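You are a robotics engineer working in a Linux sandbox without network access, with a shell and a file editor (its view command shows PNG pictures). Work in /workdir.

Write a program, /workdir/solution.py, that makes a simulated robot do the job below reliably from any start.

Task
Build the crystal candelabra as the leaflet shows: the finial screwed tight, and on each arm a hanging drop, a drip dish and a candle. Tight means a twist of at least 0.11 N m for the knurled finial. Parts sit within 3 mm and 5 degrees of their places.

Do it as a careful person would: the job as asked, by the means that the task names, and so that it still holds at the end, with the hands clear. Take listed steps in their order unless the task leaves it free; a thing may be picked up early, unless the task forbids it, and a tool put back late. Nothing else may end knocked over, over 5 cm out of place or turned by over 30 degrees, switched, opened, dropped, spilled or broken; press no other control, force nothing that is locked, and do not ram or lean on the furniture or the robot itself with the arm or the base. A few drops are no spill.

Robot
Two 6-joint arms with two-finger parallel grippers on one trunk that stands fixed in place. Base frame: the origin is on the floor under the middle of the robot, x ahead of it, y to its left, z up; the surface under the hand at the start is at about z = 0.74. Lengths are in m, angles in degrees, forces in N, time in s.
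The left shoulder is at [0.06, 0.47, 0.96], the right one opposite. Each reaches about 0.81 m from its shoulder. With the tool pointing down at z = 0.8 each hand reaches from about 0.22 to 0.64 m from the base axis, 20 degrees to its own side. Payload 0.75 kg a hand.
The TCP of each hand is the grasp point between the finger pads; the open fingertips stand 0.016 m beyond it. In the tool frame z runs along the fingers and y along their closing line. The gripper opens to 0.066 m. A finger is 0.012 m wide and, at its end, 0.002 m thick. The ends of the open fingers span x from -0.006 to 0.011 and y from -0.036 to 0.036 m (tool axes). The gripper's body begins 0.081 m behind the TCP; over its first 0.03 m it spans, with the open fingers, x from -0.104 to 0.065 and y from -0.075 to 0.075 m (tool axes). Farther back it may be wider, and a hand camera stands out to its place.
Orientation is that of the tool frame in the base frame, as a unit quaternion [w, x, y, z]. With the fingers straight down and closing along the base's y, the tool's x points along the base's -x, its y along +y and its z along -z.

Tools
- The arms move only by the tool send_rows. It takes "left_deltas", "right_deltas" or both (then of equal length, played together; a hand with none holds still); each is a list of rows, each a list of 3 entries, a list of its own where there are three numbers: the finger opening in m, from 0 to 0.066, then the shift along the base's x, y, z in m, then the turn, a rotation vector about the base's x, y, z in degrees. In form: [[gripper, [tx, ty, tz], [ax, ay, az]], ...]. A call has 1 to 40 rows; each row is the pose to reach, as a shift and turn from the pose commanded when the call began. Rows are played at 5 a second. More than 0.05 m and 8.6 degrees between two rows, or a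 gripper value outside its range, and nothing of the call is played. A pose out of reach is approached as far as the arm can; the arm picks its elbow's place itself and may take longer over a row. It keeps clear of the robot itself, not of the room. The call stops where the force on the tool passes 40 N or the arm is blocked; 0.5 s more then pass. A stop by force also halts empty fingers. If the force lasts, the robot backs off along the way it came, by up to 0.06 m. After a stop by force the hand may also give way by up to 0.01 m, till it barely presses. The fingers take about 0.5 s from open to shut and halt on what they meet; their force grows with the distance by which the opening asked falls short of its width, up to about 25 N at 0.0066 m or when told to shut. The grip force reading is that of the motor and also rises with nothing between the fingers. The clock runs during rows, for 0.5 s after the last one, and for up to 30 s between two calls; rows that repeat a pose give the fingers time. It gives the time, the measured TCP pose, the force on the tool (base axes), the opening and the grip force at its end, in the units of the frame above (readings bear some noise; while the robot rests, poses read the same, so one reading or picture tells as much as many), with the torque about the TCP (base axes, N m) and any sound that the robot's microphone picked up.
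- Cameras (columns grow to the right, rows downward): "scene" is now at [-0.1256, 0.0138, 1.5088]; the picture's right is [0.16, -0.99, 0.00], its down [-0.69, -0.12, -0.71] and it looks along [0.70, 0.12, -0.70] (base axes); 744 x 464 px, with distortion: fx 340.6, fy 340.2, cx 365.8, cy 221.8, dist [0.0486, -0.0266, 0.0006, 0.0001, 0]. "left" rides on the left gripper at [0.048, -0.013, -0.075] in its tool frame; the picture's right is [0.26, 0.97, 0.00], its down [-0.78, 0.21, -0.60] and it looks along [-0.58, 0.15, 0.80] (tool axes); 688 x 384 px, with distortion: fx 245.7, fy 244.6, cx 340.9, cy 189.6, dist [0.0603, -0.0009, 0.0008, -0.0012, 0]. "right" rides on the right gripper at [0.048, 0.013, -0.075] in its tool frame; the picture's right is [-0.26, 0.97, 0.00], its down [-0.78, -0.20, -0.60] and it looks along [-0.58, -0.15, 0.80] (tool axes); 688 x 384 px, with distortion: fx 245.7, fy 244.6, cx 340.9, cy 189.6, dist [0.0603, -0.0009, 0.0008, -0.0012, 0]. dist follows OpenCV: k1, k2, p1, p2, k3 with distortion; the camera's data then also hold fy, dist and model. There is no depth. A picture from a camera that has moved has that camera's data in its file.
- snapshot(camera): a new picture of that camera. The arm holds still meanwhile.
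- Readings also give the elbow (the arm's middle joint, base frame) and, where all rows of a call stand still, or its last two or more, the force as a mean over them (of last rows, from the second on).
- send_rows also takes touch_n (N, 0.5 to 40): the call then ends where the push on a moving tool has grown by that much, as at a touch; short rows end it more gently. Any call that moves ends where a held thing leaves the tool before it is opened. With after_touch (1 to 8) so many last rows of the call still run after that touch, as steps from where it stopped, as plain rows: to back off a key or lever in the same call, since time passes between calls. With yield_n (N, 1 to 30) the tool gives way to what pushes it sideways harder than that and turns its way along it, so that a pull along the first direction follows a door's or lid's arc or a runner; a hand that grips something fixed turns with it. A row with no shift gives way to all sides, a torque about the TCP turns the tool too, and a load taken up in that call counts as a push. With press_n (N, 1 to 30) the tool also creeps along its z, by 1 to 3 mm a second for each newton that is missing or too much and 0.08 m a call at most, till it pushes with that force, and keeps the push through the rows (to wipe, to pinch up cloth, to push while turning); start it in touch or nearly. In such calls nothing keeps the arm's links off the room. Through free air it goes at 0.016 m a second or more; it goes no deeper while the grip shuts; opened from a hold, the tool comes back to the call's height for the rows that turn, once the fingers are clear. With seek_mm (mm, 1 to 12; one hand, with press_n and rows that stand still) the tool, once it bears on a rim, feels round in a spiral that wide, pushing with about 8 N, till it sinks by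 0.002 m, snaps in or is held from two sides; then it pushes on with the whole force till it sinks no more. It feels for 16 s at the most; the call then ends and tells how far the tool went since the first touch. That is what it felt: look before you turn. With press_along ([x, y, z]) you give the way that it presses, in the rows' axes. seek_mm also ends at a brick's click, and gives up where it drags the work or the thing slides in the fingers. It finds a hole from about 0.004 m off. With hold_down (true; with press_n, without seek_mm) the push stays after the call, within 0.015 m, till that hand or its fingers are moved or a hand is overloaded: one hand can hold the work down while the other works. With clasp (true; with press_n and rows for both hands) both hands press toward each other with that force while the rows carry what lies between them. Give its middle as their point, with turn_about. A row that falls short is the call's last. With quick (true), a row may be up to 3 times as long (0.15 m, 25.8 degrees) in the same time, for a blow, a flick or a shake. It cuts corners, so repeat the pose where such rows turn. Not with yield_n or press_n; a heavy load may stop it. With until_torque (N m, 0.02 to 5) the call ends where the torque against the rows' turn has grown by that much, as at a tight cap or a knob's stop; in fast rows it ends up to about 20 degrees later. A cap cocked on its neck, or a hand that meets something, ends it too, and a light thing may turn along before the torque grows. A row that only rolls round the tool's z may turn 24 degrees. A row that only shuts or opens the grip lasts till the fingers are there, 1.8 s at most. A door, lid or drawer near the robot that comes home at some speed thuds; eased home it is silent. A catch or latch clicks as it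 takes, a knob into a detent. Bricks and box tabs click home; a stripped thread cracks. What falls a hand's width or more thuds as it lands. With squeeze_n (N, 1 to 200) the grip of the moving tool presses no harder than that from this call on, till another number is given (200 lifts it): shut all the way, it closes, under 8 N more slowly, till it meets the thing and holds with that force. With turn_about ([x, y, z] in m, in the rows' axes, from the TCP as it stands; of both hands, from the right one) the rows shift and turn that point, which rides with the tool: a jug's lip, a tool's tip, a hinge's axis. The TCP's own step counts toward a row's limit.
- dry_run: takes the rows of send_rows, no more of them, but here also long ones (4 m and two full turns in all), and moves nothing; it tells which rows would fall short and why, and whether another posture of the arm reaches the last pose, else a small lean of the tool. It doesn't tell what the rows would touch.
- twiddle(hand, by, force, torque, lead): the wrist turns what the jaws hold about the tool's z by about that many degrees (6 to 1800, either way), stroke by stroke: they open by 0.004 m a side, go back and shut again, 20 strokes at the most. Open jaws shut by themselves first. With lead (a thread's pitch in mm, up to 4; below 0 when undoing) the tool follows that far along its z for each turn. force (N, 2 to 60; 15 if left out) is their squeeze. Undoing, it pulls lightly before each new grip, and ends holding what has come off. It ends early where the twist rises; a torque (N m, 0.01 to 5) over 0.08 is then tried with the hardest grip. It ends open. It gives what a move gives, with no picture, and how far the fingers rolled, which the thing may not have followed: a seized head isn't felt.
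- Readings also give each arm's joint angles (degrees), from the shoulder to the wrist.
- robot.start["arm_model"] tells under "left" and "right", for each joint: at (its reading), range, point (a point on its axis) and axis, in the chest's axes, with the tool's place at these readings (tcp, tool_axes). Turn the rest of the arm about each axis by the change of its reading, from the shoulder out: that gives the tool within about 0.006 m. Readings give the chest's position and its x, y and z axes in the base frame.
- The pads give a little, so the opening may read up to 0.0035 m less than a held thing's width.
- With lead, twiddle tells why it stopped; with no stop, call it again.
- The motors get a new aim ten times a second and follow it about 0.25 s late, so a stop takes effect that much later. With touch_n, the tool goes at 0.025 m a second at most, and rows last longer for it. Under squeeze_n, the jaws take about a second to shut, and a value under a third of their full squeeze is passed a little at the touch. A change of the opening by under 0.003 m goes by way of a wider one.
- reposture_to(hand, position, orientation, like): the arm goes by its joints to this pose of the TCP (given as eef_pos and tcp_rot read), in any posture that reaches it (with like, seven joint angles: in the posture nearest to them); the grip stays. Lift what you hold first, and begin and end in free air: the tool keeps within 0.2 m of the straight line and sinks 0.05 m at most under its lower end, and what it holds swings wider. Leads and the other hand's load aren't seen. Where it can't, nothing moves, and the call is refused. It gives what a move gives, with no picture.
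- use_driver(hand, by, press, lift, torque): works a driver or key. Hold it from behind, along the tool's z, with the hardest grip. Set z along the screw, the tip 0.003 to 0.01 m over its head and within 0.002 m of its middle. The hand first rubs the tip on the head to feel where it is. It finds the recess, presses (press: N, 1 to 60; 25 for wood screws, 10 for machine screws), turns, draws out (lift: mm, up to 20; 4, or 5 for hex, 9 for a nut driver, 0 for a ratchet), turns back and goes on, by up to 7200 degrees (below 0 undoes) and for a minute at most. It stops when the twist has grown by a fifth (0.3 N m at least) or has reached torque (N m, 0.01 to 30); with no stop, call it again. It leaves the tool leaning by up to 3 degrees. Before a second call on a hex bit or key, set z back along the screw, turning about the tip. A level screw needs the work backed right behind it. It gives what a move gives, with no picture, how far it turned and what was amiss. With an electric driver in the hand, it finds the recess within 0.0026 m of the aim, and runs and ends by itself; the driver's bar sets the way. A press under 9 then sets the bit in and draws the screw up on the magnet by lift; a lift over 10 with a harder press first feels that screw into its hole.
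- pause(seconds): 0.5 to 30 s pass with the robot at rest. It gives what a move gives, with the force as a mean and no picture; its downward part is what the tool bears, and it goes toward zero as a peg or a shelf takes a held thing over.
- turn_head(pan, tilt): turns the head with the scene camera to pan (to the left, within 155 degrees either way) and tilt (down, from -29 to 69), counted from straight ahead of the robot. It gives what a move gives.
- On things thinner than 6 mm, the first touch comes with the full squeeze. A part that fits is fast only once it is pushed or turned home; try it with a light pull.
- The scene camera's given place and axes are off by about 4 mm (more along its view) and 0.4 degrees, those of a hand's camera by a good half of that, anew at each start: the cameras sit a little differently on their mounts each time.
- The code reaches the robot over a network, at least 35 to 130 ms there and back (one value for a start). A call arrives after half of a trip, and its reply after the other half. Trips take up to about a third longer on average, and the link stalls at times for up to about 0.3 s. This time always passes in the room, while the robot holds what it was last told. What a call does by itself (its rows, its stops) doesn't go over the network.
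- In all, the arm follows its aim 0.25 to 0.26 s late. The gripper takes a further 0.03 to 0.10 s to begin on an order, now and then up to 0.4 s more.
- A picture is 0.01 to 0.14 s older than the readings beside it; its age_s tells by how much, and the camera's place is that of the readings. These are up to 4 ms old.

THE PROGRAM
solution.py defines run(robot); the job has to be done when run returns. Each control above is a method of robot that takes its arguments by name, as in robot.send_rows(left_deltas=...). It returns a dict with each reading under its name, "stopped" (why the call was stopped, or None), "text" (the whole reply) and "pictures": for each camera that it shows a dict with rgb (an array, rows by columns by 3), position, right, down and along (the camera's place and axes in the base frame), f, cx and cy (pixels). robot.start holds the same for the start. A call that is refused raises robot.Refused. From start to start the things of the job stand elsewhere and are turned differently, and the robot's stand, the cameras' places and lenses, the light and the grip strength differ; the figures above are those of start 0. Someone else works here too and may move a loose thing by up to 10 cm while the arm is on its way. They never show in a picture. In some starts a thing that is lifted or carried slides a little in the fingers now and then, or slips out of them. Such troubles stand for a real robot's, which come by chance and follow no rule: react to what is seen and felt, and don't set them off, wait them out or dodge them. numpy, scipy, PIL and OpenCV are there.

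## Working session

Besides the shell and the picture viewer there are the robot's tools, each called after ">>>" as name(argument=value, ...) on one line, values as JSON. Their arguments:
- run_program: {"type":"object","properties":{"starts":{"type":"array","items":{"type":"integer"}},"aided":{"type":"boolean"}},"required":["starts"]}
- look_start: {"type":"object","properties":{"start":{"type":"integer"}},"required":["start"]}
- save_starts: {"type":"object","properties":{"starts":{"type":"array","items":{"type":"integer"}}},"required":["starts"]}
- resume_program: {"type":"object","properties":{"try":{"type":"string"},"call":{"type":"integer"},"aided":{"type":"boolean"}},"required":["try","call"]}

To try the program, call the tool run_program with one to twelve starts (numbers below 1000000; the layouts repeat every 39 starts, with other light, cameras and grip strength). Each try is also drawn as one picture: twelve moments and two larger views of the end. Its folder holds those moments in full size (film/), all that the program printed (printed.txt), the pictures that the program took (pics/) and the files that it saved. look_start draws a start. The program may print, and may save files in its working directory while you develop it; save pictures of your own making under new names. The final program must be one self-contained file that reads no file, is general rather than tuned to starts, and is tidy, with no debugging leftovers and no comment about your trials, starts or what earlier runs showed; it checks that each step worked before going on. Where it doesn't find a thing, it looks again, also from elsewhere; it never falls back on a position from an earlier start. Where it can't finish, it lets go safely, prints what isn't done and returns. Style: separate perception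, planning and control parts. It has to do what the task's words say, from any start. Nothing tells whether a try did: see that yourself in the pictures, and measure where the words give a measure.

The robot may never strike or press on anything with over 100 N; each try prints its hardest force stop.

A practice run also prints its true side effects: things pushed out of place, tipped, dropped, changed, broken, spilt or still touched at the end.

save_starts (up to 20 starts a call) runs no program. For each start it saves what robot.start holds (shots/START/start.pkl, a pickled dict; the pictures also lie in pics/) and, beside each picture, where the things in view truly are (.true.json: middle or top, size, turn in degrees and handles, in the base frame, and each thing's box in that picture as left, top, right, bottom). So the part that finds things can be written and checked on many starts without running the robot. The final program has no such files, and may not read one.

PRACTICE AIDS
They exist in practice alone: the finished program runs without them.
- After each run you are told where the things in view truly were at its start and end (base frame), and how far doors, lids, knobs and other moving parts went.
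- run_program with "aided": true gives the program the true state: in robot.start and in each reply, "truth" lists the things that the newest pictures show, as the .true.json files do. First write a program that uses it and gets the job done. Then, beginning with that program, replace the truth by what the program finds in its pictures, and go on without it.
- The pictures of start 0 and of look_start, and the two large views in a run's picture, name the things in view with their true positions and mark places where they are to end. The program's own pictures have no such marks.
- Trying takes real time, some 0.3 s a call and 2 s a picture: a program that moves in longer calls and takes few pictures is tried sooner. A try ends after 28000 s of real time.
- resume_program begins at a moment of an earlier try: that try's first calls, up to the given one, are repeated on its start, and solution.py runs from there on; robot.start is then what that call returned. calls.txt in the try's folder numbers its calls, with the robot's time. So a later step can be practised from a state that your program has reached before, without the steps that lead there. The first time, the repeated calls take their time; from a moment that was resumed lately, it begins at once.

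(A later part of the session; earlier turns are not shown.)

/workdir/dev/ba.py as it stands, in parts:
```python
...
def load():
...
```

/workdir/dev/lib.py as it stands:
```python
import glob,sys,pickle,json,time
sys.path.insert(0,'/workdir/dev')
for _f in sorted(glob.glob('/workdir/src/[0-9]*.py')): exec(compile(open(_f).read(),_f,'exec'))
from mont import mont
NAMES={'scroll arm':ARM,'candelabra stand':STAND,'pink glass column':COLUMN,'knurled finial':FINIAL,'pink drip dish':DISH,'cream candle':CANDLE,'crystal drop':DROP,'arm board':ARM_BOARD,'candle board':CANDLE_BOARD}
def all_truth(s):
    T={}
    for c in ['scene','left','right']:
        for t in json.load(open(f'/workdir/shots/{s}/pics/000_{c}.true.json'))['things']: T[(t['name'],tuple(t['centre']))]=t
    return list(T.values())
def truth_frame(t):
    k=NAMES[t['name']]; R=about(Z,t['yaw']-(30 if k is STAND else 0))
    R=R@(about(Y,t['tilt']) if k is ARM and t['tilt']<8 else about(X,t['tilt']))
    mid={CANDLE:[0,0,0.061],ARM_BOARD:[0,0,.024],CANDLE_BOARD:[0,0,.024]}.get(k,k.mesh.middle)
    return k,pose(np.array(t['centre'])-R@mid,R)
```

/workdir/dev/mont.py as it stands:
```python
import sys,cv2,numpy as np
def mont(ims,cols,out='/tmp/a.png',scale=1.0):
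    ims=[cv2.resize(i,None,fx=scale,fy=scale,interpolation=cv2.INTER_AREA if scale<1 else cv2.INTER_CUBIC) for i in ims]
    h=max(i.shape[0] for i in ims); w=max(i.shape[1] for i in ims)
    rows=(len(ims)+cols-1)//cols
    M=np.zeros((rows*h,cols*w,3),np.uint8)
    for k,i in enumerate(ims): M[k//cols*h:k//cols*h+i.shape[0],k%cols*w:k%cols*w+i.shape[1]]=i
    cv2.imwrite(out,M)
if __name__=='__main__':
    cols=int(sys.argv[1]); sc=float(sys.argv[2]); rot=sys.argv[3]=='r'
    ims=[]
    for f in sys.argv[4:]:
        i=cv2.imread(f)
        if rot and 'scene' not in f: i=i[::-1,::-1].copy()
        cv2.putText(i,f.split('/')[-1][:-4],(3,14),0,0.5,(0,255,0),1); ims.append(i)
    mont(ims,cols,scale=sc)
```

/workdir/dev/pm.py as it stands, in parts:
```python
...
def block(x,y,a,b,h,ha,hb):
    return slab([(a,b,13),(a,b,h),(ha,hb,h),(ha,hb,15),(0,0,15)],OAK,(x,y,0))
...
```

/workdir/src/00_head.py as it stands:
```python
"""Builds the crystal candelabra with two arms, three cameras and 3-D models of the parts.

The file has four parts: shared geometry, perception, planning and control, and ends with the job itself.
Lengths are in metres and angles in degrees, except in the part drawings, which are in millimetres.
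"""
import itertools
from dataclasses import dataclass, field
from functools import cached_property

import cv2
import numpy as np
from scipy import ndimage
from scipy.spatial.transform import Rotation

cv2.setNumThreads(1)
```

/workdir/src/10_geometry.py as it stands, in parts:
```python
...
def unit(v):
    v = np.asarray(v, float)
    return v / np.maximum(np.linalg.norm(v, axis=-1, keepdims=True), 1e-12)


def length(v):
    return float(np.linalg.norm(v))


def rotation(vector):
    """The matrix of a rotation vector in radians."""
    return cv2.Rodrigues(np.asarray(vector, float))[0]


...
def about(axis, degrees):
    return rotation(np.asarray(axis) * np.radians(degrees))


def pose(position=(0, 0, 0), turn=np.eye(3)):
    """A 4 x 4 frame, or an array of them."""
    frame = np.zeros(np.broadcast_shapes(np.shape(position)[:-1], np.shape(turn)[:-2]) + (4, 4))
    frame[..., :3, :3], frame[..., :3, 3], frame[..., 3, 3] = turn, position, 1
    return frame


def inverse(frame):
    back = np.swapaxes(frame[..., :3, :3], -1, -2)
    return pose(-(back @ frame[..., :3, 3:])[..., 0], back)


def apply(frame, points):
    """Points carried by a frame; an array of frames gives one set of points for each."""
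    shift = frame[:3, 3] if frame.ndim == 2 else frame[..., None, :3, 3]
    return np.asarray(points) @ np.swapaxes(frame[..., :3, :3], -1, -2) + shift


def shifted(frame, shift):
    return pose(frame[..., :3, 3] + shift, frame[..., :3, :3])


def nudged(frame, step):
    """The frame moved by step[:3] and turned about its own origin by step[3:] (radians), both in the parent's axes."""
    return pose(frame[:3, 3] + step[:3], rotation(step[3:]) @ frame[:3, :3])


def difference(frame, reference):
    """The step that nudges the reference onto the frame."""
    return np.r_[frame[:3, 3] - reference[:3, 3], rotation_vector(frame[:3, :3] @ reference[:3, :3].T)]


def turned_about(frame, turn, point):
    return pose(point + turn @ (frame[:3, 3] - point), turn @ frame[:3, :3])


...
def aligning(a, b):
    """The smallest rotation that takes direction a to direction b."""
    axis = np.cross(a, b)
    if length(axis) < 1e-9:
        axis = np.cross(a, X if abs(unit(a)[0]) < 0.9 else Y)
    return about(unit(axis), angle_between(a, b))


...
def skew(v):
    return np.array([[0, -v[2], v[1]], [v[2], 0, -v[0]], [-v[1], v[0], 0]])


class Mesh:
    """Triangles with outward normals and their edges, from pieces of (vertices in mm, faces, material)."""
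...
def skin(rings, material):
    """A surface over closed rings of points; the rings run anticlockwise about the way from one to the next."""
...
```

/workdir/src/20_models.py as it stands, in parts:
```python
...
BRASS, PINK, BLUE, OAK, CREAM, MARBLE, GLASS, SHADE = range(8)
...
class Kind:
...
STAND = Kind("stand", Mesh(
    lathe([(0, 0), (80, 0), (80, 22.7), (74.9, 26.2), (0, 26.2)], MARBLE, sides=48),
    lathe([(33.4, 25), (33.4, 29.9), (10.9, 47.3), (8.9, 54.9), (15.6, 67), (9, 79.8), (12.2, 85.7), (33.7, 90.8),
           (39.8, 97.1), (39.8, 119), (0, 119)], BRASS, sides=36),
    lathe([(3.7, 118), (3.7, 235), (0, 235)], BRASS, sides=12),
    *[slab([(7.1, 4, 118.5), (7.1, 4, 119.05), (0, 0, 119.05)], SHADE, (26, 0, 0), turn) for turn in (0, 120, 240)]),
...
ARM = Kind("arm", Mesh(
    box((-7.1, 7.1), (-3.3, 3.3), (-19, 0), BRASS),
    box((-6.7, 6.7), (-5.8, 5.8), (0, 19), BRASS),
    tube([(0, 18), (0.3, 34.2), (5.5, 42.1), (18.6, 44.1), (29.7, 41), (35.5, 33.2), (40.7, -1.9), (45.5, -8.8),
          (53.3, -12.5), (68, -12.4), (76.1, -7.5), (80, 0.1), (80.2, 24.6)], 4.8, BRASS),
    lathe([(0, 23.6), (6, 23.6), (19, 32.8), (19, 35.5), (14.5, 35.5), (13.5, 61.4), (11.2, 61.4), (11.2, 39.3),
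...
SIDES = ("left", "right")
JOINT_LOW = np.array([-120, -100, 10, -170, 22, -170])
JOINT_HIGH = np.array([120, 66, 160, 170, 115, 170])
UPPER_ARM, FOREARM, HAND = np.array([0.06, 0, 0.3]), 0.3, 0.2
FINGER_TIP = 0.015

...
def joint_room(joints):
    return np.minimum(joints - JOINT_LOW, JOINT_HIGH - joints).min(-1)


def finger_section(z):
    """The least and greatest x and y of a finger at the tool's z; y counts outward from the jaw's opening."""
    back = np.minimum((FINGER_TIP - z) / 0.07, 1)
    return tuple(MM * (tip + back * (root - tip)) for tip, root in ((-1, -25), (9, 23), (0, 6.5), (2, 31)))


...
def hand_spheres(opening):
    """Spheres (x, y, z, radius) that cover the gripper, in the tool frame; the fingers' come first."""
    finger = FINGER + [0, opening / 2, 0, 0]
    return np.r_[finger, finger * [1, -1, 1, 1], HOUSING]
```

View /tmp/a.png

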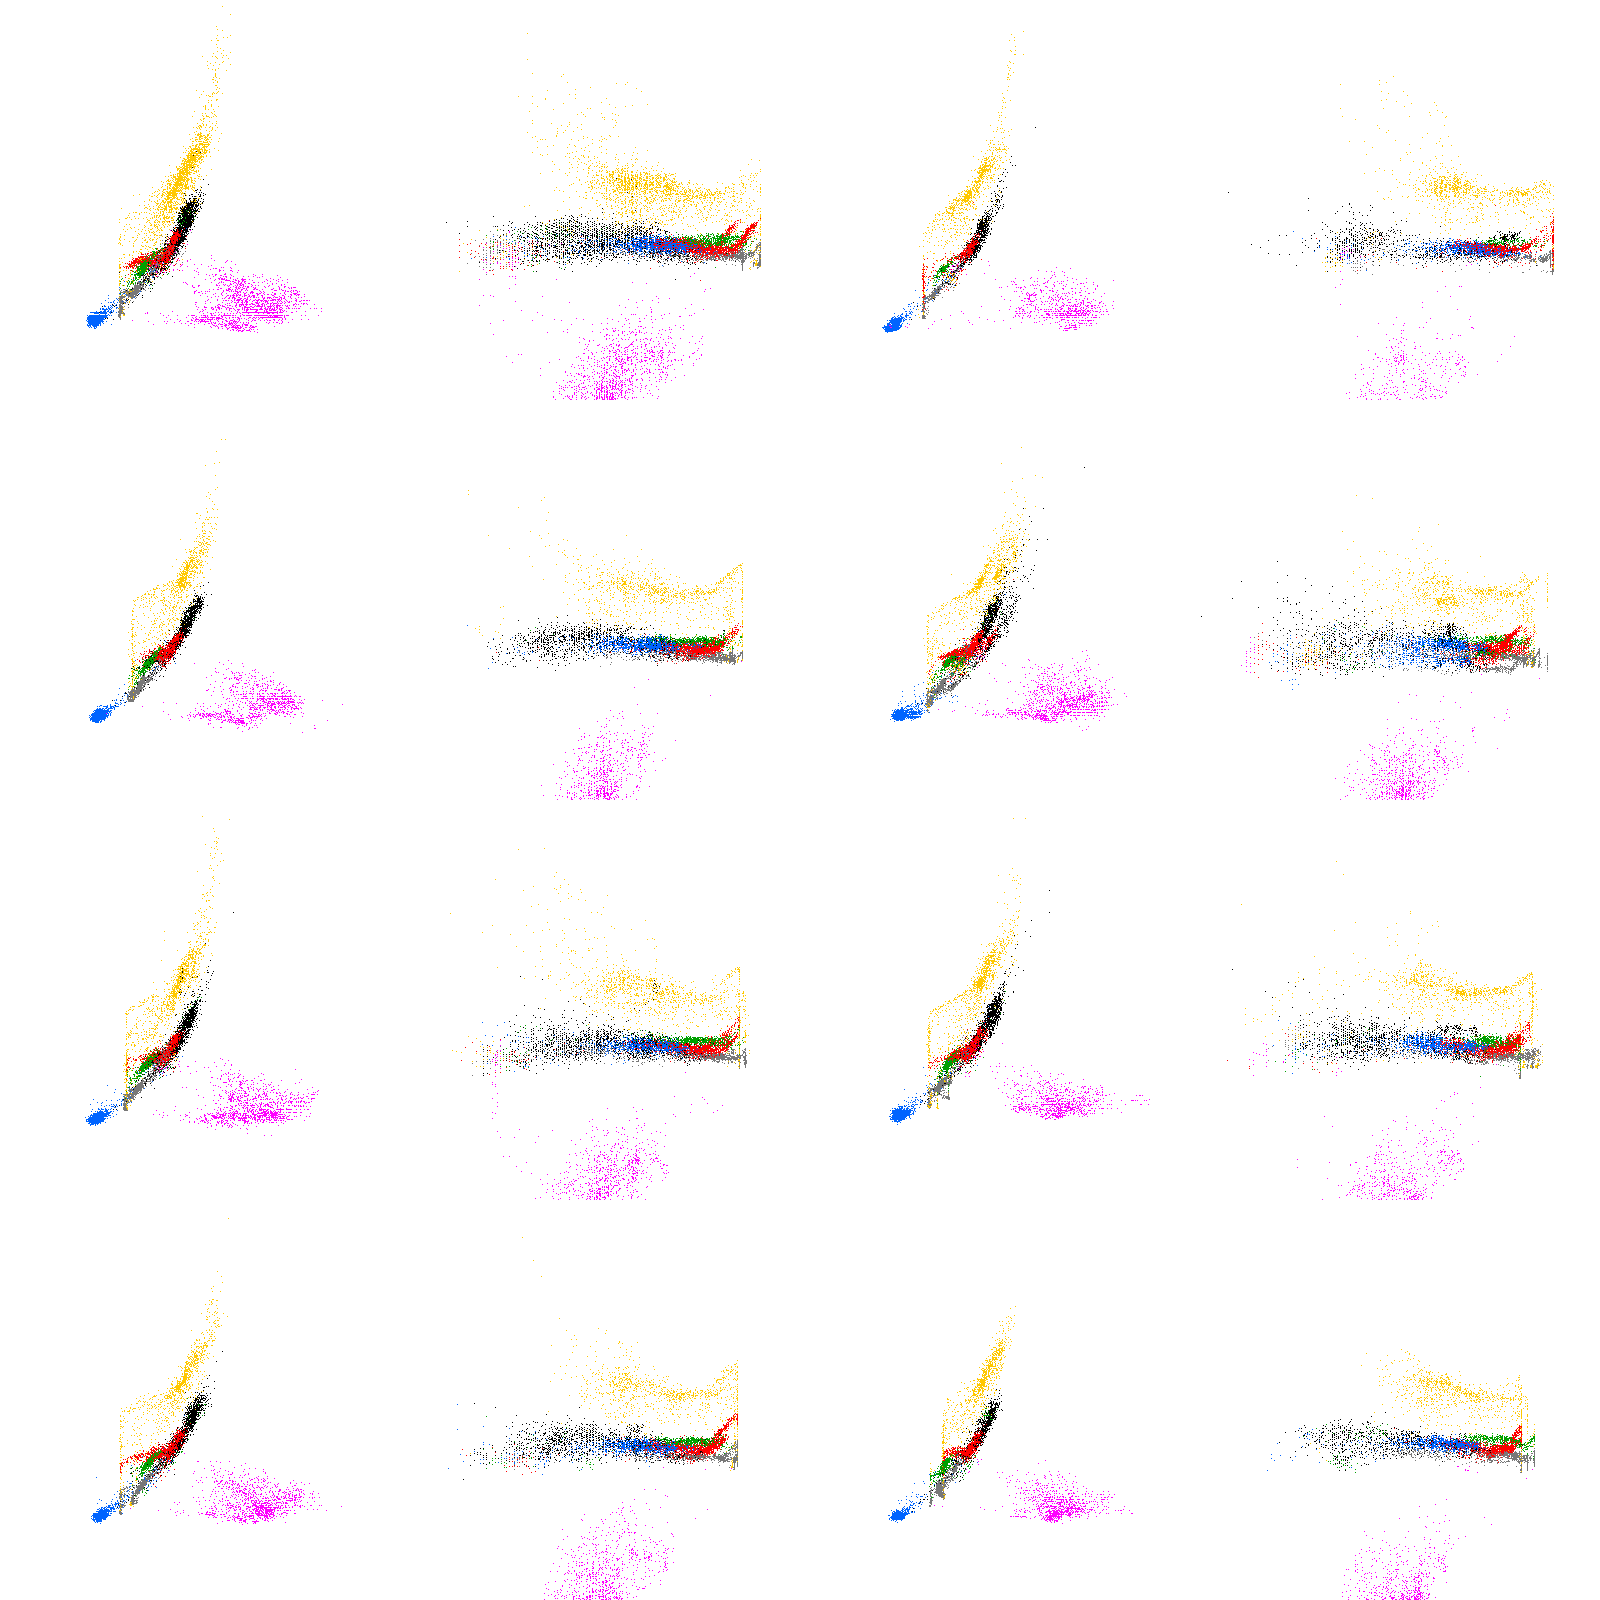

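```bash
cd /workdir; python3 - <<'E'
import pickle
C=pickle.load(open('runs/010_start11/calls.pkl','rb'))
for n,k,o in C:
    if n=='snapshot' and k['camera']=='right':
        print({a:b for a,b in o['pictures']['right'].items() if a!='rgb'}); break
print(C[3][2]['text']); print({k:v for k,v in C[3][2].items() if k not in('text','truth')})
E
cat > src/30_pictures.py <<'E'


# ======================================================================================================================
# Perception: pictures and model edges
# ======================================================================================================================


def ramp(values, low, high):
    return np.clip((values - low) / (high - low), 0, 1).astype(np.float32)


def sample(image, places):
    places = np.asarray(places, np.float32)
    return cv2.remap(image, places[..., 0], places[..., 1], cv2.INTER_LINEAR, borderMode=cv2.BORDER_REPLICATE)


def given_frame(data):
    """The camera frame that comes with a picture."""
    u, _, v = np.linalg.svd(np.array([data["right"], data["down"], data["along"]], float).T)
    return pose(data["position"], u @ v)


class Picture:
    """An undistorted picture, its colour cues, and how the arms stood when it was taken."""

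    def __init__(self, camera, data, postures):
        self.camera, self.postures = camera, postures
        self.focal, self.centre = np.array([data["f"], data["fy"]]), np.array([data["cx"], data["cy"]])
        self.size = np.array(data["rgb"].shape[1::-1])
        matrix = np.array([[data["f"], 0, data["cx"]], [0, data["fy"], data["cy"]], [0, 0, 1]])
        source = cv2.initUndistortRectifyMap(matrix, np.array(data["dist"], float), None, matrix,
                                             tuple(self.size.tolist()), cv2.CV_32FC2)[0]
        self.rgb = cv2.remap(np.ascontiguousarray(data["rgb"]), source, None, cv2.INTER_CUBIC,
                             borderMode=cv2.BORDER_REPLICATE)
        self.valid = ((source > 3) & (source < self.size - 4)).all(-1)
        self.lab = cv2.cvtColor(self.rgb.astype(np.float32) / 255, cv2.COLOR_RGB2Lab) * np.float32([0.6, 1, 1])
        self.cues = self.colour_cues()
        self.slopes = {}

    def colour_cues(self):
        """For some materials, how much each pixel looks like it, from 0 to 1."""
        smooth = cv2.GaussianBlur(self.rgb.astype(np.float32), (0, 0), 0.6)
        red, green, blue = np.moveaxis(np.log(smooth + 6), -1, 0)
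        yellow, warm = 2 * green - red - blue, red - blue
        plain = self.valid & (np.abs(yellow - 0.07) < 0.12) & (smooth[..., 0] > 110) & (smooth[..., 0] < 252)
        if plain.mean() < 0.02:
            plain = self.valid
        yellow -= np.clip(np.median(yellow[plain]), 0, 0.14)
        wood = np.clip(np.quantile(warm[plain], 0.65), 0.25, 0.6)
        lit = ramp(smooth.max(-1), 45, 75)
        glare = ramp(smooth[..., 1], 240, 252)
        return {BRASS: np.maximum(ramp(yellow, 0.07, 0.2) * lit, 0.4 * glare),
                PINK: ramp(-yellow, 0.1, 0.25) * lit,
                BLUE: ramp(wood - warm, 0.38, 0.5) * ramp(smooth[..., 2], 65, 85),
                CREAM: ramp(wood - warm, 0.04, 0.12) * ramp(warm - wood, -0.42, -0.32) * ramp(smooth[..., 1], 110, 150)
                * ramp(-np.abs(yellow), -0.15, -0.1),
                SHADE: ramp(-smooth.max(-1), -130, -70)}

    def project(self, points):
        return points[..., :2] / np.maximum(points[..., 2:], 1e-3) * self.focal + self.centre

    def shows(self, pixels):
        inside = ((pixels > 0) & (pixels < self.size - 1)).all(-1)
        column, row = np.moveaxis(np.where(inside[..., None], pixels + 0.5, 0).astype(int), -1, 0)
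        return inside & self.valid[row, column]

    def slope_map(self, material):
        """Per pixel: the direction of any edge as a double angle, and the slope of the material's cue."""
        if material not in self.slopes:
            slope = lambda image, *way: cv2.Sobel(cv2.GaussianBlur(image, (0, 0), 1.0), -1, *way) / 8
            if material is None:
                gx, gy = slope(self.lab, 1, 0), slope(self.lab, 0, 1)
                xx, xy, yy = (gx * gx).sum(-1), (gx * gy).sum(-1), (gy * gy).sum(-1)
                layers = np.dstack([xx - yy, 2 * xy]) / (xx + yy + 2)[..., None]
            else:
                layers = 5 * np.dstack([slope(self.cues[material], 1, 0), slope(self.cues[material], 0, 1)])
            self.slopes[material] = cv2.GaussianBlur(layers * self.valid[..., None], (0, 0), 1.3)
        return self.slopes[material]


@dataclass
class Outline:
    """Points on the edges that a model shows to a camera."""
    points: np.ndarray  # in the model's frame
    pixels: np.ndarray
    normals: np.ndarray  # in the picture, pointing away from the nearer face
    rim: np.ndarray  # true on the silhouette, false on creases
    material: np.ndarray

    def __len__(self):
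        return len(self.points)

    def __getitem__(self, which):
        return Outline(*(values[which] for values in vars(self).values()))


class View:
    """A picture with its camera's frame and the things that stand in the way in it."""

    def __init__(self, picture, frame, solids=(), balls=np.zeros((0, 4))):
        self.picture, self.frame, self.to_camera = picture, frame, inverse(frame)
        self.screens = {key: self.facets(mesh, place) for key, mesh, place in solids if self.may_show(mesh, place)}
        self.balls = np.c_[apply(self.to_camera, balls[:, :3]), balls[:, 3]]

    def pixels(self, points):
        return self.picture.project(apply(self.to_camera, points))

    def on_level(self, pixels, height):
        """Where the rays through pixels meet a level plane."""
        rays = np.insert((pixels - self.picture.centre) / self.picture.focal, 2, 1, axis=-1) @ self.frame[:3, :3].T
        return self.frame[:3, 3] + rays * (height - self.frame[2, 3]) / np.minimum(rays[..., 2:], -1e-3)

    def may_show(self, mesh, place):
        middle = apply(self.to_camera @ place, mesh.middle)
        spread = (self.picture.size / 2 + 10) / self.picture.focal
        return bool((np.abs(middle[:2]) - spread * middle[2] < mesh.radius * np.hypot(1, spread)).all())

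    def facets(self, mesh, place):
        """The triangles that face the camera, as rows of (column, row, depth), and their materials."""
        local = self.to_camera @ place
        facing = mesh.normals @ inverse(local)[:3, 3] > mesh.offsets
        vertices = apply(local, mesh.vertices)
        facing &= (vertices[mesh.faces, 2] > 0.004).all(1)
        return np.c_[self.picture.project(vertices), vertices[:, 2]][mesh.faces[facing]], mesh.material[facing]

    def hidden(self, pixels, depths, own, key):
        """Which points lie behind the model's own triangles, other things or the robot."""
        facets = np.concatenate([own] + [screen[0] for other, screen in self.screens.items() if other is not key])
        low, high = facets[..., :2].min(1), facets[..., :2].max(1)
        near = (high > pixels.min(0)).all(1) & (low < pixels.max(0)).all(1) & (facets[..., 2].min(1) < depths.max())
        facets, low, high = facets[near], low[near], high[near]
        column, row = pixels.T[..., None]
        i, j = np.nonzero((column > low[:, 0]) & (column < high[:, 0]) & (row > low[:, 1]) & (row < high[:, 1]))
        spokes = facets[j, :, :2] - pixels[i, None]
        shares = spokes[:, [1, 2, 0], 0] * spokes[:, [2, 0, 1], 1] - spokes[:, [1, 2, 0], 1] * spokes[:, [2, 0, 1], 0]
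        shares /= shares.sum(1, keepdims=True) + 1e-12
        covered = np.zeros(len(pixels), bool)
        covered[i[(shares > 0).all(1) & ((shares / facets[j, :, 2]).sum(1) > 1 / (depths[i] - 0.0008))]] = True
        rays = unit(np.insert((pixels - self.picture.centre) / self.picture.focal, 2, 1, axis=1))
        along = rays @ self.balls[:, :3].T
        aside = (self.balls[:, :3] ** 2).sum(1) - along ** 2
        return covered | ((aside < self.balls[:, 3] ** 2) & (along > 0) & (along < (depths / rays[:, 2])[:, None])).any(1)

    def outline(self, mesh, place, key=None, most=260):
        """Evenly spaced points on the model's visible edges."""
        local = self.to_camera @ place
        facing = mesh.normals @ inverse(local)[:3, 3] > mesh.offsets
        first, second = facing[mesh.beside].T
        vertices = apply(local, mesh.vertices)
        edges = np.flatnonzero(((first != second) | (first & mesh.sharp)) & (vertices[mesh.edges, 2] > 0.03).any(1))
        ends = vertices[mesh.edges[edges]]
        behind = np.maximum(0.03 - ends[..., 2:], 0) / np.maximum(np.abs(ends[:, ::-1, 2:] - ends[..., 2:]), 1e-9)
        ends = ends + behind * (ends[:, ::-1] - ends)
        runs = np.diff(self.picture.project(ends), axis=1)[:, 0]
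        marks = np.r_[0, np.cumsum(np.linalg.norm(runs, axis=1))]
        at = np.arange(1, marks[-1], np.clip(marks[-1] / most, 2, 8))
        k = np.searchsorted(marks, at) - 1
        share = (at - marks[k]) / (marks[k + 1] - marks[k])
        weights = np.c_[1 - share, share] / ends[k, :, 2]
        points = (ends[k] * weights[..., None]).sum(1) / weights.sum(1, keepdims=True)
        pixels, normals = self.picture.project(points), unit(runs[k])[:, ::-1] * [1, -1]
        faces = np.where(first[edges], *mesh.beside[edges].T)[k]
        inward = self.picture.project(0.98 * points + 0.02 * vertices[mesh.faces[faces]].mean(1)) - pixels
        normals *= np.where((inward * normals).sum(1) > 0, -1, 1)[:, None]
        line = Outline(apply(inverse(local), points), pixels, normals, (first != second)[edges][k], mesh.material[faces])
        shown = self.picture.shows(pixels)
        line, depths = line[shown], points[shown, 2]
        if not len(line):
            return line
        beside = line.pixels + 0.3 * line.normals * line.rim[:, None]
        return line[~self.hidden(beside, depths, self.facets(mesh, place)[0], key)]

    def flow(self, points, pivot):
        """How the pixels of points move with a small shift and a small turn about the pivot: (n, 2, 6)."""
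        seen = apply(self.to_camera, points)
        rows = self.frame[:3, :2].T - (seen[:, :2] / seen[:, 2:])[..., None] * self.frame[:3, 2]
        rows = rows * (self.picture.focal / seen[:, 2:])[..., None]
        return np.concatenate([rows, np.cross((points - pivot)[:, None], rows)], axis=-1)

    def edges_near(self, line, reach):
        """For each outline point: how far along its normal the likeliest edge lies, and how clear that edge is."""
        steps = np.arange(-reach - 2, reach + 2.01, 0.5)
        places = line.pixels[:, None] + line.normals[:, None] * steps[:, None]
        sideways = 1.2 * line.normals[:, None, ::-1] * [1, -1]
        colours = sum(sample(self.picture.lab, places + k * sideways) for k in (-1, 0, 1)) / 3
        contrast = np.linalg.norm(colours[:, 6:-2] - colours[:, 2:-6], axis=-1)
        merit = np.minimum(contrast, 16) / 16
        for material in set(line.material) & {BRASS, PINK, BLUE, SHADE}:
            mine = line.material == material
            cue = sample(self.picture.cues[material], places[mine])
            inner, outer = np.maximum(cue[:, :-8], cue[:, 2:-6]), cue[:, 8:]
            merit[mine] *= 0.3 + 0.7 * inner + np.maximum(inner - outer, 0) * line.rim[mine, None]
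        steps = steps[4:-4]
        merit[:, 1:-1] *= (contrast[:, 1:-1] >= contrast[:, 2:]) & (contrast[:, 1:-1] > contrast[:, :-2])
        k = 1 + (merit * np.exp(-(steps / reach) ** 2))[:, 1:-1].argmax(1)
        rows = np.arange(len(line))
        before, peak, after = (contrast[rows, k + d] for d in (-1, 0, 1))
        offsets = steps[k] + np.clip(0.25 * (before - after) / np.minimum(before - 2 * peak + after, -1e-6), -0.5, 0.5)
        return offsets, ramp(peak, 2, 8) * ramp(merit[rows, k], 0.05, 0.45) * np.where(line.material == GLASS, 0.3, 1)

    def likeness(self, line, pixels):
        """How well the outline matches the picture when its points lie at other pixels; one value for each set."""
        nx, ny = line.normals.T
        score = np.einsum("kni,ni->k", sample(self.picture.slope_map(None), pixels), np.c_[nx * nx - ny * ny, 2 * nx * ny])
        for material in set(line.material[line.rim]) & set(self.picture.cues):
            mine = line.rim & (line.material == material)
            score -= np.einsum("kni,ni->k", sample(self.picture.slope_map(material), pixels[:, mine]), line.normals[mine])
        return score


def best_sample(score, mean, root, rounds=6, count=500):
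    """Cross-entropy search for the best vector near mean; root scales unit noise, and far-off vectors cost a little."""
    random = np.random.default_rng(0)
    centre, spread = np.zeros(root.shape[1]), np.eye(root.shape[1]) * 1.3
    for _ in range(rounds):
        noise = centre + random.normal(size=(count, len(centre))) @ spread.T
        best = noise[np.argsort(0.004 * (noise ** 2).sum(1) - score(mean + noise @ root.T))[:count // 20]]
        centre, spread = best[:count // 60].mean(0), np.linalg.cholesky(0.8 * np.cov(best.T) + 0.12 * spread @ spread.T)
    return mean + root @ centre


@dataclass
class Fit:
    frame: np.ndarray
    step: np.ndarray  # the shift of the model's middle, and the turn about it, from the first guess
    information: np.ndarray
    pull: np.ndarray  # the information vector that belongs to it
    surprise: float  # the step's squared size in units of the spread
    points: int  # visible outline points
    support: float  # their share that lies on an edge in the picture
    colour: float  # their share that has the right colour on its inner side


def fit_model(kind, guess, spread, views, key=None):
    """Moves a model from the guess, within the spread (a 6 x 6 covariance), onto the edges in the views."""
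    mesh, middle = kind.mesh, apply(guess, kind.mesh.middle)
    moved = lambda step: shifted(turned_about(guess, rotation(step[3:]), middle), step[:3])
    lines = [(view, view.outline(mesh, guess, key)) for view in views if view.may_show(mesh, guess)]
    lines = [(view, line) for view, line in lines if len(line) >= 8]
    if not lines:
        return None
    flows = [view.flow(apply(guess, line.points), middle) for view, line in lines]
    doubt = max(np.sqrt(np.einsum("nai,ij,naj->n", flow, spread, flow).mean()) for flow in flows)
    step, prior = np.zeros(6), np.linalg.inv(spread)
    if doubt > 3:
        def score(steps):
            return sum(view.likeness(line, line.pixels + (steps @ flow.reshape(-1, 6).T).reshape(len(steps), -1, 2))
                       for (view, line), flow in zip(lines, flows)) / sum(len(line) for _, line in lines)
        step = best_sample(score, step, np.linalg.cholesky(spread))
    for turn, reach in enumerate((6, 4, 3, 2.5, 2, 2) if doubt > 1.5 else (3.5, 2.5, 2)):
        frame = moved(step)
        if turn in (0, 2) and doubt > 1.5:
            lines = [(view, view.outline(mesh, frame, key)) for view, _ in lines]
            lines = [(view, line) for view, line in lines if len(line)]
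        information, slope, hits, colours = np.zeros((6, 6)), np.zeros(6), [], []
        for view, line in lines:
            points = apply(frame, line.points)
            line.pixels = view.pixels(points)
            offsets, clear = view.edges_near(line, reach)
            rows = np.einsum("na,nai->ni", line.normals, view.flow(points, middle + step[:3]))
            weights = clear / (1 + (offsets / (0.45 * reach)) ** 2) ** 2 * min(1.0, 150 / len(line))
            information += rows.T @ (rows * weights[:, None])
            slope += rows.T @ (weights * offsets)
            hits.append(((np.abs(offsets) < 1.2) & (clear > 0.25))[line.material != GLASS])
            for material in set(line.material) & {BRASS, PINK, BLUE}:
                inner = (line.pixels - 1.5 * line.normals)[None, line.material == material]
                colours.append(sample(view.picture.cues[material], inner)[0] > 0.3)
        if kind.round:
            spinless = np.eye(6) - np.outer(*[np.r_[0, 0, 0, frame[:3, 2]]] * 2)
            information, slope = spinless @ information @ spinless, spinless @ slope
        pull = slope + information @ step
        step = np.linalg.solve(information + prior, pull)
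    hits = np.concatenate(hits or [[]])
    if len(hits) < 8:
        return None
    return Fit(moved(step), step, information, pull, step @ prior @ step, len(hits), hits.mean(),
               np.concatenate(colours).mean() if colours else 1.0)
E
cat > src/32_world.py <<'E'


# ======================================================================================================================
# Perception: one estimate of the arms' errors, the cameras' mounts and the places of all things
# ======================================================================================================================


def spread_of(shift, turn):
    """A 6 x 6 covariance from standard deviations in mm and degrees, each one value or three."""
    return np.diag(np.r_[np.broadcast_to(shift, 3) * MM, np.radians(np.broadcast_to(turn, 3))] ** 2)


def turned_spread(spread, turn):
    both = np.kron(np.eye(2), turn)
    return both @ spread @ both.T


def lever(offset):
    """Carries a small shift and turn to a point at that offset."""
    return np.block([[np.eye(3), -skew(offset)], [np.zeros((3, 3)), np.eye(3)]])


@dataclass(eq=False)
class Body:
    """A thing or a camera, placed on its parent: another body, a limb, or the room if None."""
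    kind: Kind
    local: np.ndarray
    parent: object = None
    slots: slice = None
    misses: int = 0  # pictures in a row that should have shown it there and did not

    @property
    def frame(self):
        return self.local if self.parent is None else self.parent.frame @ self.local

    @property
    def middle(self):
        return apply(self.frame, self.kind.mesh.middle)

    @property
    def root(self):
        return self.parent.root if isinstance(self.parent, Body) else self.parent or self

    def correct(self, error):
        self.local = nudged(self.local, error)

    def motion(self, point, size):
        """How the estimate's errors shift and turn this body, taken at a point: a 6 x size matrix."""
        rows = np.zeros((6, size)) if self.parent is None else self.parent.motion(point, size)
        axes = np.eye(3) if self.parent is None else self.parent.frame[:3, :3]
        rows[:, self.slots] = lever(point - self.frame[:3, 3]) @ np.kron(np.eye(2), axes)
        return rows


class Limb:
    """An arm as it truly stands: its readings, the joints' zero errors, its base's shift and a little play."""
    PLAY = spread_of(0.5, 0.15)
    SPREAD = block_diag(np.diag(np.radians([1.0, 0.4, 0.5, 3.2, 1.8, 1.5]) ** 2), 0.005 ** 2 * np.eye(3), PLAY)

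    def __init__(self, side, joints, opening):
        self.side, self.joints, self.opening = side, joints, opening
        self.zeros, self.base, self.play, self.slots = np.zeros(6), np.zeros(3), np.zeros(6), None

    @property
    def frame(self):
        return nudged(self.linkage(self.joints)[0], self.play)

    def linkage(self, joints):
        tools, elbows = linkage(self.side, joints + self.zeros)
        return shifted(tools, self.base), elbows + self.base

    def joints_for(self, tools):
        """The readings at which the tool is truly at these frames, and their room to the limits."""
        joints = joints_for(self.side, pose(tools[..., :3, 3] - self.base - self.play[:3],
                                            rotation(-self.play[3:]) @ tools[..., :3, :3]))[0]
        return joints - self.zeros, np.minimum(joint_room(joints - self.zeros), joints[..., 2] - STRETCHED)

    def spheres(self, joints, opening):
        """The centres and radii of spheres over gripper and forearm, for an array of postures."""
        tools, elbows = self.linkage(joints)
        hand = hand_spheres(opening)
        centres = apply(tools, hand[:, :3])
        forearm = centres[..., -1:, :] + (elbows[..., None, :] - centres[..., -1:, :]) * np.linspace(0.13, 1, 7)[:, None]
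        return np.concatenate([centres, forearm], axis=-2), np.r_[hand[:, 3], [0.04] * 7]

    def correct(self, error):
        self.zeros, self.base, self.play = self.zeros + np.degrees(error[:6]), self.base + error[6:9], self.play + error[9:]

    def motion(self, point, size):
        tools = self.linkage(self.joints + np.r_[np.zeros((1, 6)), 0.01 * np.eye(6)])[0]
        by_joint = np.array([difference(tool, tools[0]) for tool in tools[1:]]).T / np.radians(0.01)
        rows = np.zeros((6, size))
        rows[:, self.slots] = lever(point - tools[0, :3, 3]) @ np.c_[by_joint, np.eye(6)[:, :3], np.eye(6)]
        return rows


def finger_mesh(opening, margin=0.0):
    """Both fingers in the tool frame; with a margin, also their knuckles."""
    def section(z):
        x0, x1, y0, y1 = np.array(finger_section(z * MM)) / MM + np.array([-1, 1, -0.4, 1]) * margin
        return [(x1, y1, z), (x0, y0 + 0.45 * (y1 - y0), z), (x0, y0, z), (x1, y0, z)]
    pieces = [skin([section(-55), section(14.2 + margin), np.mean(section(14.2 + margin), axis=0) + np.zeros((4, 3))], SHADE)]
    if margin:
        pieces.append(box((-20, 26), (4, 35), (-70, -35), SHADE))
    pieces = [(vertices + [0, opening / MM / 2, 0], faces, material) for vertices, faces, material in pieces]
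    return Mesh(*pieces, *[(vertices * [1, -1, 1], faces[:, ::-1], material) for vertices, faces, material in pieces])


class World:
    """A Kalman filter over limbs, cameras and things, fed with model fits in pictures."""

    def __init__(self, postures):
        self.covariance = np.zeros((0, 0))
        self.nodes, self.bodies, self.cameras = [], [], {}
        self.limbs = {side: self.enrol(Limb(side, *postures[side]), Limb.SPREAD) for side in SIDES}

    def enrol(self, node, spread):
        node.slots = slice(len(self.covariance), len(self.covariance) + len(spread))
        self.covariance = block_diag(self.covariance, spread)
        self.nodes.append(node)
        return node

    def mount_camera(self, name, local):
        spread = spread_of(4.5, 0.45) if name == "scene" else spread_of(2.0, 0.25)
        self.cameras[name] = self.enrol(Body(None, local, self.limbs.get(name)), spread)

    def add(self, kind, frame, spread):
        self.bodies.append(self.enrol(Body(kind, frame), spread))
        return self.bodies[-1]

    def remove(self, body):
        for child in [other for other in self.bodies if other.parent is body]:
            self.attach(child, None)
        self.bodies.remove(body)

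    def all(self, *kinds):
        return [body for body in self.bodies if body.kind in kinds]

    def relative_motion(self, node, reference, point):
        size = len(self.covariance)
        return node.motion(point, size) - (0 if reference is None else reference.motion(point, size))

    def doubt(self, body, reference, point):
        """The standard deviation of a point of the body, as seen from the reference, along its worst direction."""
        rows = self.relative_motion(body, reference, point)[:3]
        return np.sqrt(np.linalg.eigvalsh(rows @ self.covariance @ rows.T)[-1])

    def fuse(self, rows, information, pull, floor):
        shared = self.covariance @ rows.T
        gain = shared @ np.linalg.inv(np.eye(len(rows)) + information @ (rows @ shared + floor))
        error = gain @ pull
        self.covariance -= gain @ information @ shared.T
        self.covariance = (self.covariance + self.covariance.T) / 2
        for node in self.nodes:
            node.correct(error[node.slots])

    def loosen(self, body, spread, pivot=None):
        """The body may have moved on its parent by that much, in the room's axes and about the pivot."""
        axes = np.eye(3) if body.parent is None else body.parent.frame[:3, :3]
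        carry = lever(body.frame[:3, 3] - (body.middle if pivot is None else pivot))
        self.covariance[body.slots, body.slots] += turned_spread(carry @ spread @ carry.T, axes.T)

    def pin(self, body, reference, frame, spread):
        """Takes it as known that the body is at this frame, within a spread in the frame's axes, on the reference."""
        if body.kind.round:
            frame = pose(frame[:3, 3], aligning(body.frame[:3, 2], frame[:3, 2]) @ body.frame[:3, :3])
        information = np.linalg.inv(turned_spread(spread, frame[:3, :3]))
        rows = self.relative_motion(body, reference, body.frame[:3, 3])
        self.fuse(rows, information, information @ difference(frame, body.frame), 0)

    def attach(self, body, parent):
        """From now on the body moves with this parent."""
        frame, base = body.frame, np.eye(4) if parent is None else parent.frame
        change = np.eye(len(self.covariance))
        change[body.slots] = np.kron(np.eye(2), base[:3, :3].T) @ self.relative_motion(body, parent, frame[:3, 3])
        self.covariance = change @ self.covariance @ change.T
        body.parent, body.local = parent, inverse(base) @ frame

    def set_postures(self, postures):
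        """New readings; what was known of an arm's play fades with the way that it has gone."""
        for side, (joints, opening) in postures.items():
            limb = self.limbs[side]
            kept = np.exp(-np.abs(joints - limb.joints).max() / 30)
            play = slice(limb.slots.stop - 6, limb.slots.stop)
            self.covariance[play] *= kept
            self.covariance[:, play] *= kept
            self.covariance[play, play] += (1 - kept ** 2) * Limb.PLAY
            limb.joints, limb.opening, limb.play = joints, opening, kept * limb.play

    def postures(self):
        return {side: (limb.joints, limb.opening) for side, limb in self.limbs.items()}

    def view(self, picture):
        """The picture with the camera and the things where they are now believed to have been."""
        camera = self.cameras[picture.camera]
        solids, balls, frame = [(body, body.kind.mesh, body.frame) for body in self.bodies], [], camera.local
        for side, (joints, opening) in picture.postures.items():
            limb = self.limbs[side]
            tool = limb.frame if np.array_equal(joints, limb.joints) else limb.linkage(joints)[0]
            if camera.parent is limb:
                frame = tool @ camera.local
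                solids.append((limb, finger_mesh(opening, 1.2), tool))
            else:
                balls.append(np.c_[limb.spheres(joints, opening)])
        return View(picture, frame, solids, np.concatenate(balls))

    def measure(self, view, body):
        """Fits a body in a view and, if the fit is sound, learns from it. Returns the fit and whether it was."""
        camera = self.cameras[view.picture.camera]
        view.frame, view.to_camera = camera.frame, inverse(camera.frame)
        sight = body.middle - view.frame[:3, 3]
        floor = turned_spread(spread_of(length(sight) * np.array([0.8, 0.8, 2.5]), 0.012 / body.kind.mesh.radius),
                              aligning(Z, sight))
        rows = self.relative_motion(body, camera, body.middle)
        fit = fit_model(body.kind, body.frame, rows @ self.covariance @ rows.T + 4 * floor, [view], body)
        sound = fit is not None and fit.support > 0.45 and fit.colour > 0.55 and fit.surprise < 30
        if sound:
            self.fuse(rows, fit.information, fit.pull, floor + np.diag((0.03 * fit.step) ** 2))
            view.screens[body] = view.facets(body.kind.mesh, body.frame)
        return fit, sound

    def observe(self, picture, last=()):
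        """Learns from a fresh picture: from the stand first, then from the other things, nearest first."""
        view, seen = self.view(picture), {}
        away = lambda body: length(body.middle - view.frame[:3, 3]) - body.kind.mesh.radius
        for body in sorted(self.bodies, key=lambda body: (body in last, body.kind is not STAND, away(body))):
            if body in view.screens and (picture.camera == "scene" or away(body) < 0.35):
                fit, sound = self.measure(view, body)
                if sound:
                    body.misses, seen[body] = 0, fit
                elif fit is not None and fit.points > 25:
                    body.misses += 1
        return seen

    def observe_fingers(self, picture):
        """The fingers' outline tells where the camera sits on its hand."""
        camera = self.cameras[picture.camera]
        fingers = Kind("fingers", finger_mesh(camera.parent.opening), round=False)
        knuckles = [(None, Mesh(box((-20, 26), (-80, 80), (-70, -33), SHADE)), camera.parent.frame)]
        rows = self.relative_motion(camera.parent, camera, apply(camera.parent.frame, fingers.mesh.middle))
        floor = spread_of(0.4, 0.2)
        fit = fit_model(fingers, camera.parent.frame, rows @ self.covariance @ rows.T + floor,
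                        [View(picture, camera.frame, knuckles)], fingers)
        if fit is not None and fit.support > 0.35:
            self.fuse(rows, fit.information, fit.pull, floor)
        return fit
E
sed -i 's/^from scipy import ndimage$/from scipy import ndimage\nfrom scipy.linalg import block_diag/' src/00_head.py
sed -i 's/^FINGER_TIP = 0.015$/STRETCHED = 17  # the elbow reads about 11 degrees when the arm is straight\nFINGER_TIP = 0.0143/; s/JOINT_LOW = np.array(\[-120, -100, 10, -170, 22, -170\])/JOINT_LOW = np.array([-120, -100, 17, -170, 22, -170])/' src/20_models.py
cat > dev/t1.py <<'E'
from lib import *
def reading(r,side): return pose(r[side+'_eef_pos'],Rotation.from_quat(np.roll(r[side+'_tcp_rot'],-1)).as_matrix())
def postures(r): return {s:(joints_for(s,reading(r,s))[0],r[s+'_opening']) for s in SIDES}
def overlay(view,bodies,scale=2):
    im=cv2.resize(view.picture.rgb[...,::-1],None,fx=scale,fy=scale,interpolation=cv2.INTER_CUBIC)
    for b in bodies:
        if view.may_show(b.kind.mesh,b.frame):
            for u in view.outline(b.kind.mesh,b.frame,b,500).pixels: cv2.circle(im,tuple(int(a) for a in ((u+0.5)*scale-0.5)*4),int(2*scale),(0,0,255) if b.misses else (0,160,0),-1,cv2.LINE_AA,2)
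    return im[::-1,::-1].copy() if view.picture.camera!='scene' else im
if __name__=='__main__':
  TC={S['s']:S for S in pickle.load(open('truecams.pkl','rb'))}; rng=np.random.default_rng(1); ims=[]
  for s in map(int,sys.argv[1:]):
    C=pickle.load(open(f'/workdir/runs/008_start{s}/calls.pkl','rb')); st=C[0][2]; w=World(postures(st)); mounts={}
    for side in SIDES:
        mounts[side]=inverse(reading(st,side))@given_frame(st['pictures'][side]); w.mount_camera(side,mounts[side])
        f=w.observe_fingers(Picture(side,st['pictures'][side],w.postures())); print(side,round(f.support,2),f.points,np.round(difference(w.cameras[side].local,mounts[side])[:3]*1e3,1))
    for o in TC[s]['objs']:
        k=NAMES[o['name']]; T=o['T']@pose(turn=about(Z,-30 if k is STAND else 0)); sp=spread_of([3,3,0.4],[0.2,0.2,2]) if k is not ARM else spread_of([3,3,1],[1,1,2])
        b=w.add(k,nudged(T,np.sqrt(np.diag(sp))*rng.normal(size=6)),sp); b.true=T
    i=0
    for n,k,o in C[1:]:
        if n=='send_rows': w.set_postures(postures(o))
        if n=='snapshot':
            c=k['camera']; d=o['pictures'][c]; t0=time.time()
            if c=='scene':
                if c not in w.cameras: w.mount_camera(c,given_frame(d))
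            else: w.set_postures({c:(joints_for(c,given_frame(d)@inverse(mounts[c]))[0],w.limbs[c].opening)})
            p=Picture(c,d,w.postures()); pre=w.cameras[c].frame; seen=w.observe(p); t1=time.time()-t0
            S=w.all(STAND)[0]; al=S.true@inverse(S.frame); e=difference(al@w.cameras[c].frame,TC[s]['pics'][i]['T']); e0=difference(w.cameras[c].frame,pre); i+=1
            print(s,c,'%.2fs'%t1,'jump %.1f %.2f'%(length(e0[:3])*1e3,np.degrees(length(e0[3:]))),'err %.1f %.2f'%(length(e[:3])*1e3,np.degrees(length(e[3:]))),' '.join('%s%d/%d'%(b.kind.name[:2],f.support*100,f.surprise) for b,f in seen.items()),'MISS',[b.kind.name for b in w.bodies if b.misses])
            ims.append(overlay(w.view(p),w.bodies))
    print([(b.kind.name[:3],*np.round((al@b.frame-b.true)[:3,3]*1e3,1).tolist()) for b in w.bodies],w.limbs['left'].zeros.round(1))
  mont(ims[:6],2,scale=0.55)
E
cd dev; python3 t1.py 3 31
```

```text
{'position': array([ 0.3276, -0.1648,  1.0272]), 'right': array([-0.899 ,  0.3763,  0.2239]), 'down': array([ 0.1993, -0.1036,  0.9745]), 'along': array([0.39  , 0.9206, 0.0181]), 'f': 245.7, 'cx': 340.9, 'cy': 189.6, 'fy': 244.6, 'dist': array([ 0.0603, -0.0009,  0.0008, -0.0012,  0.    ]), 'model': 'radial', 'age_s': 0.066}
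time: 5.8
left_eef_pos: [0.421, 0.0972, 1.1266]
left_tcp_rot: [0.145, 0.382, 0.909, -0.084]
left_wrist_force: [-8.1, 6.3, -8.3]
left_torque: [-0.17, -0.27, 0.05]
left_opening: 0.0661
left_grasp_force: 0.1
left_joint angles: [44.9, 22.9, 0.0, 47.2, 2.6, 90.9, -0.3]
left_elbow: [0.1779, 0.3497, 1.2118]
right_eef_pos: [0.2997, -0.4476, 1.1516]
right_tcp_rot: [0.174, -0.001, 0.985, 0.007]
right_wrist_force: [4.2, 2.4, 2.4]
right_torque: [0.03, -0.17, -0.01]
right_opening: 0.0659
right_grasp_force: 0.1
right_joint angles: [6.5, -32.7, 0.0, 104.3, -1.4, 88.5, 6.1]
right_elbow: [-0.0494, -0.4842, 1.2443]
left joints allow a turn about the tool's z of: [170.0, -170.0]
chest position: [0.0, 0.0001, 0.9599]
chest axes: [[1.0, 0.0, 0.0], [0.0, 1.0, 0.0], [0.0, 0.0, 1.0]]
head pan, tilt: [10.0, 32.0]
{'stopped': None, 'time': 5.8, 'left_eef_pos': [0.421, 0.0972, 1.1266], 'left_tcp_rot': [0.145, 0.382, 0.909, -0.084], 'left_wrist_force': [-8.1, 6.3, -8.3], 'left_torque': [-0.17, -0.27, 0.05], 'left_opening': 0.0661, 'left_grasp_force': 0.1, 'left_joint angles': [44.9, 22.9, 0.0, 47.2, 2.6, 90.9, -0.3], 'left_elbow': [0.1779, 0.3497, 1.2118], 'right_eef_pos': [0.2997, -0.4476, 1.1516], 'right_tcp_rot': [0.174, -0.001, 0.985, 0.007], 'right_wrist_force': [4.2, 2.4, 2.4], 'right_torque': [0.03, -0.17, -0.01], 'right_opening': 0.0659, 'right_grasp_force': 0.1, 'right_joint angles': [6.5, -32.7, 0.0, 104.3, -1.4, 88.5, 6.1], 'right_elbow': [-0.0494, -0.4842, 1.2443], "left joints allow a turn about the tool's z of": [170.0, -170.0], 'chest position': [0.0, 0.0001, 0.9599], 'chest axes': [[1.0, 0.0, 0.0], [0.0, 1.0, 0.0], [0.0, 0.0, 1.0]], 'head pan, tilt': [10.0, 32.0], 'pictures': {}}
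left 0.71 28 [0.7 1.4 0.9]
right 0.77 47 [-0.9 -0.8 -1.9]
3 scene 0.34s jump 9.3 0.54 err 5.7 0.70 st88/2 dr76/0 dr78/1 ar85/0 di83/2 ca85/0 ca85/0 ar82/3 di77/0 ca83/0 co88/0 MISS ['candle board', 'arm board']
3 left 0.33s jump 4.6 3.44 err 1.2 0.77 ar86/1 ar87/2 ar71/2 co89/1 MISS ['stand', 'candle board']
3 left 0.18s jump 1.2 0.21 err 1.5 0.67 st81/0 ar85/1 ar86/1 ar78/0 MISS ['candle board']
3 left 0.12s jump 0.5 0.18 err 2.4 0.73 ar92/0 ar86/0 co86/1 MISS ['candle board']
3 left 0.13s jump 0.8 0.13 err 2.5 0.71 ar90/1 ar90/0 ar81/0 MISS ['candle board']
3 left 0.09s jump 0.7 0.06 err 4.1 0.65 ar89/0 MISS ['candle board']
3 left 0.09s jump 0.5 0.13 err 2.0 0.92 ar87/1 MISS ['candle board']
3 left 0.12s jump 1.3 0.03 err 4.5 0.62 ar98/1 co79/1 MISS ['candle board']
3 left 0.10s jump 0.6 0.12 err 4.2 1.15 ar87/1 MISS ['candle board']
3 left 0.19s jump 0.6 0.13 err 0.3 0.24 st94/1 ar87/0 MISS ['candle board']
3 left 0.20s jump 0.7 0.15 err 1.3 0.28 st96/1 ar85/0 MISS ['candle board', 'arm board']
3 right 0.22s jump 5.2 3.94 err 6.1 1.94 ca78/2 ca100/1 ca92/0 MISS ['arm board']
3 right 0.32s jump 3.7 1.79 err 2.8 0.28 ca92/3 ca91/0 ca93/0 ca92/0 di61/0 di61/0 MISS ['arm board']
3 right 0.24s jump 1.0 0.16 err 3.3 0.30 st90/1 ca95/1 dr82/3 dr88/0 ca94/0 ca91/0 di74/0 di71/0 MISS ['arm board']
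3 right 0.12s jump 0.6 0.12 err 3.4 0.16 st100/0 ca93/1 ca99/0 ca96/0 ca98/0 MISS ['arm board']
3 right 0.10s jump 1.0 0.12 err 2.4 0.24 st93/2 MISS ['arm board']
[('sta', 0.0, 0.0, 0.0), ('arm', 1.1, -0.1, 0.3), ('dro', -2.9, -1.3, -0.6), ('can', -3.0, -2.6, -0.4), ('arm', 1.1, -0.3, -0.0), ('dro', -2.4, -0.9, -0.5), ('dis', -1.5, -1.2, -0.1), ('can', -2.8, -2.1, -0.6), ('dro', -1.3, 3.4, -0.4), ('dis', -2.1, -1.6, -0.0), ('can', -2.9, -2.1, -0.7), ('col', 1.3, -0.3, -0.3), ('can', -2.4, -1.5, -0.7), ('arm', 1.2, -0.2, 0.2)] [-0.9 -0.1 -0.2  1.7  0.2  1.6]
left 0.69 29 [0.9 0.2 1.1]
right 0.7 37 [-0.7  0.4  1. ]
31 scene 0.32s jump 4.9 0.32 err 7.5 1.01 st89/1 dr92/0 dr85/0 ar85/4 ca71/0 ca74/0 di79/0 ca82/0 di79/3 di89/0 fi73/2 co86/0 MISS ['candle board', 'arm board']
31 left 0.20s jump 3.6 2.11 err 1.1 0.28 st86/1 ar97/0 ar88/4 co100/0 MISS ['candle board']
31 left 0.12s jump 0.8 0.11 err 1.8 0.26 st63/0 ar92/0 fi95/1 MISS ['arm', 'candle board']
31 left 0.11s jump 0.8 0.09 err 1.4 0.34 st63/0 ar95/0 co97/0 MISS ['arm', 'candle board']
31 left 0.08s jump 1.0 0.11 err 0.7 0.35 ar92/0 co79/0 fi93/1 MISS ['arm', 'candle board']
31 left 0.09s jump 1.2 0.19 err 5.8 1.81 st54/0 ar79/1 MISS ['arm', 'candle board']
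31 left 0.09s jump 0.3 0.06 err 1.5 0.42 ar91/0 MISS ['arm', 'candle board']
31 left 0.09s jump 0.7 0.07 err 2.3 0.65 ar70/0 co90/0 MISS ['arm', 'candle board']
31 left 0.08s jump 1.2 0.10 err 2.7 0.73 fi100/2 MISS ['arm', 'candle board', 'arm board']
31 left 0.15s jump 1.0 0.15 err 1.1 0.41 st96/2 ar87/0 ca75/0 MISS ['arm']
31 left 0.14s jump 0.9 0.24 err 1.5 0.47 st94/2 MISS ['arm', 'candle board', 'arm board']
31 right 0.23s jump 3.6 1.78 err 4.2 0.51 ca88/2 dr100/0 dr92/1 ca93/0 ca85/1 di62/1 dr91/0 ca86/2 MISS ['arm', 'arm board']
31 right 0.19s jump 1.2 0.09 err 3.7 0.45 st92/0 ca96/1 dr84/0 dr93/0 dr90/1 di73/0 ca81/0 ca91/0 MISS ['arm', 'arm board']
31 right 0.11s jump 0.6 0.08 err 4.4 0.43 ca95/0 ca98/0 ca94/0 ca98/0 di69/1 MISS ['arm', 'arm board']
31 right 0.11s jump 1.2 0.22 err 2.1 0.38 st93/4 MISS ['arm', 'arm board']
[('sta', 0.0, -0.0, 0.0), ('arm', 2.0, 0.8, 0.9), ('dro', -2.7, -0.7, -0.7), ('dis', -1.4, -1.0, 0.8), ('can', -3.1, -2.4, -0.3), ('dro', -2.9, -0.7, -0.7), ('dis', -1.4, -0.3, -0.7), ('can', -3.6, -2.4, -0.5), ('dro', -3.5, -1.2, -0.6), ('dis', -4.0, -0.9, -0.8), ('can', -4.5, -2.0, -0.6), ('col', 3.3, -0.2, 1.1), ('fin', 2.5, 2.7, 1.1), ('can', -3.3, -1.3, -0.5), ('arm', 1.7, 0.3, 0.8)] [-0.3 -0.1  0.   1.  -1.2 -1.7]
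```

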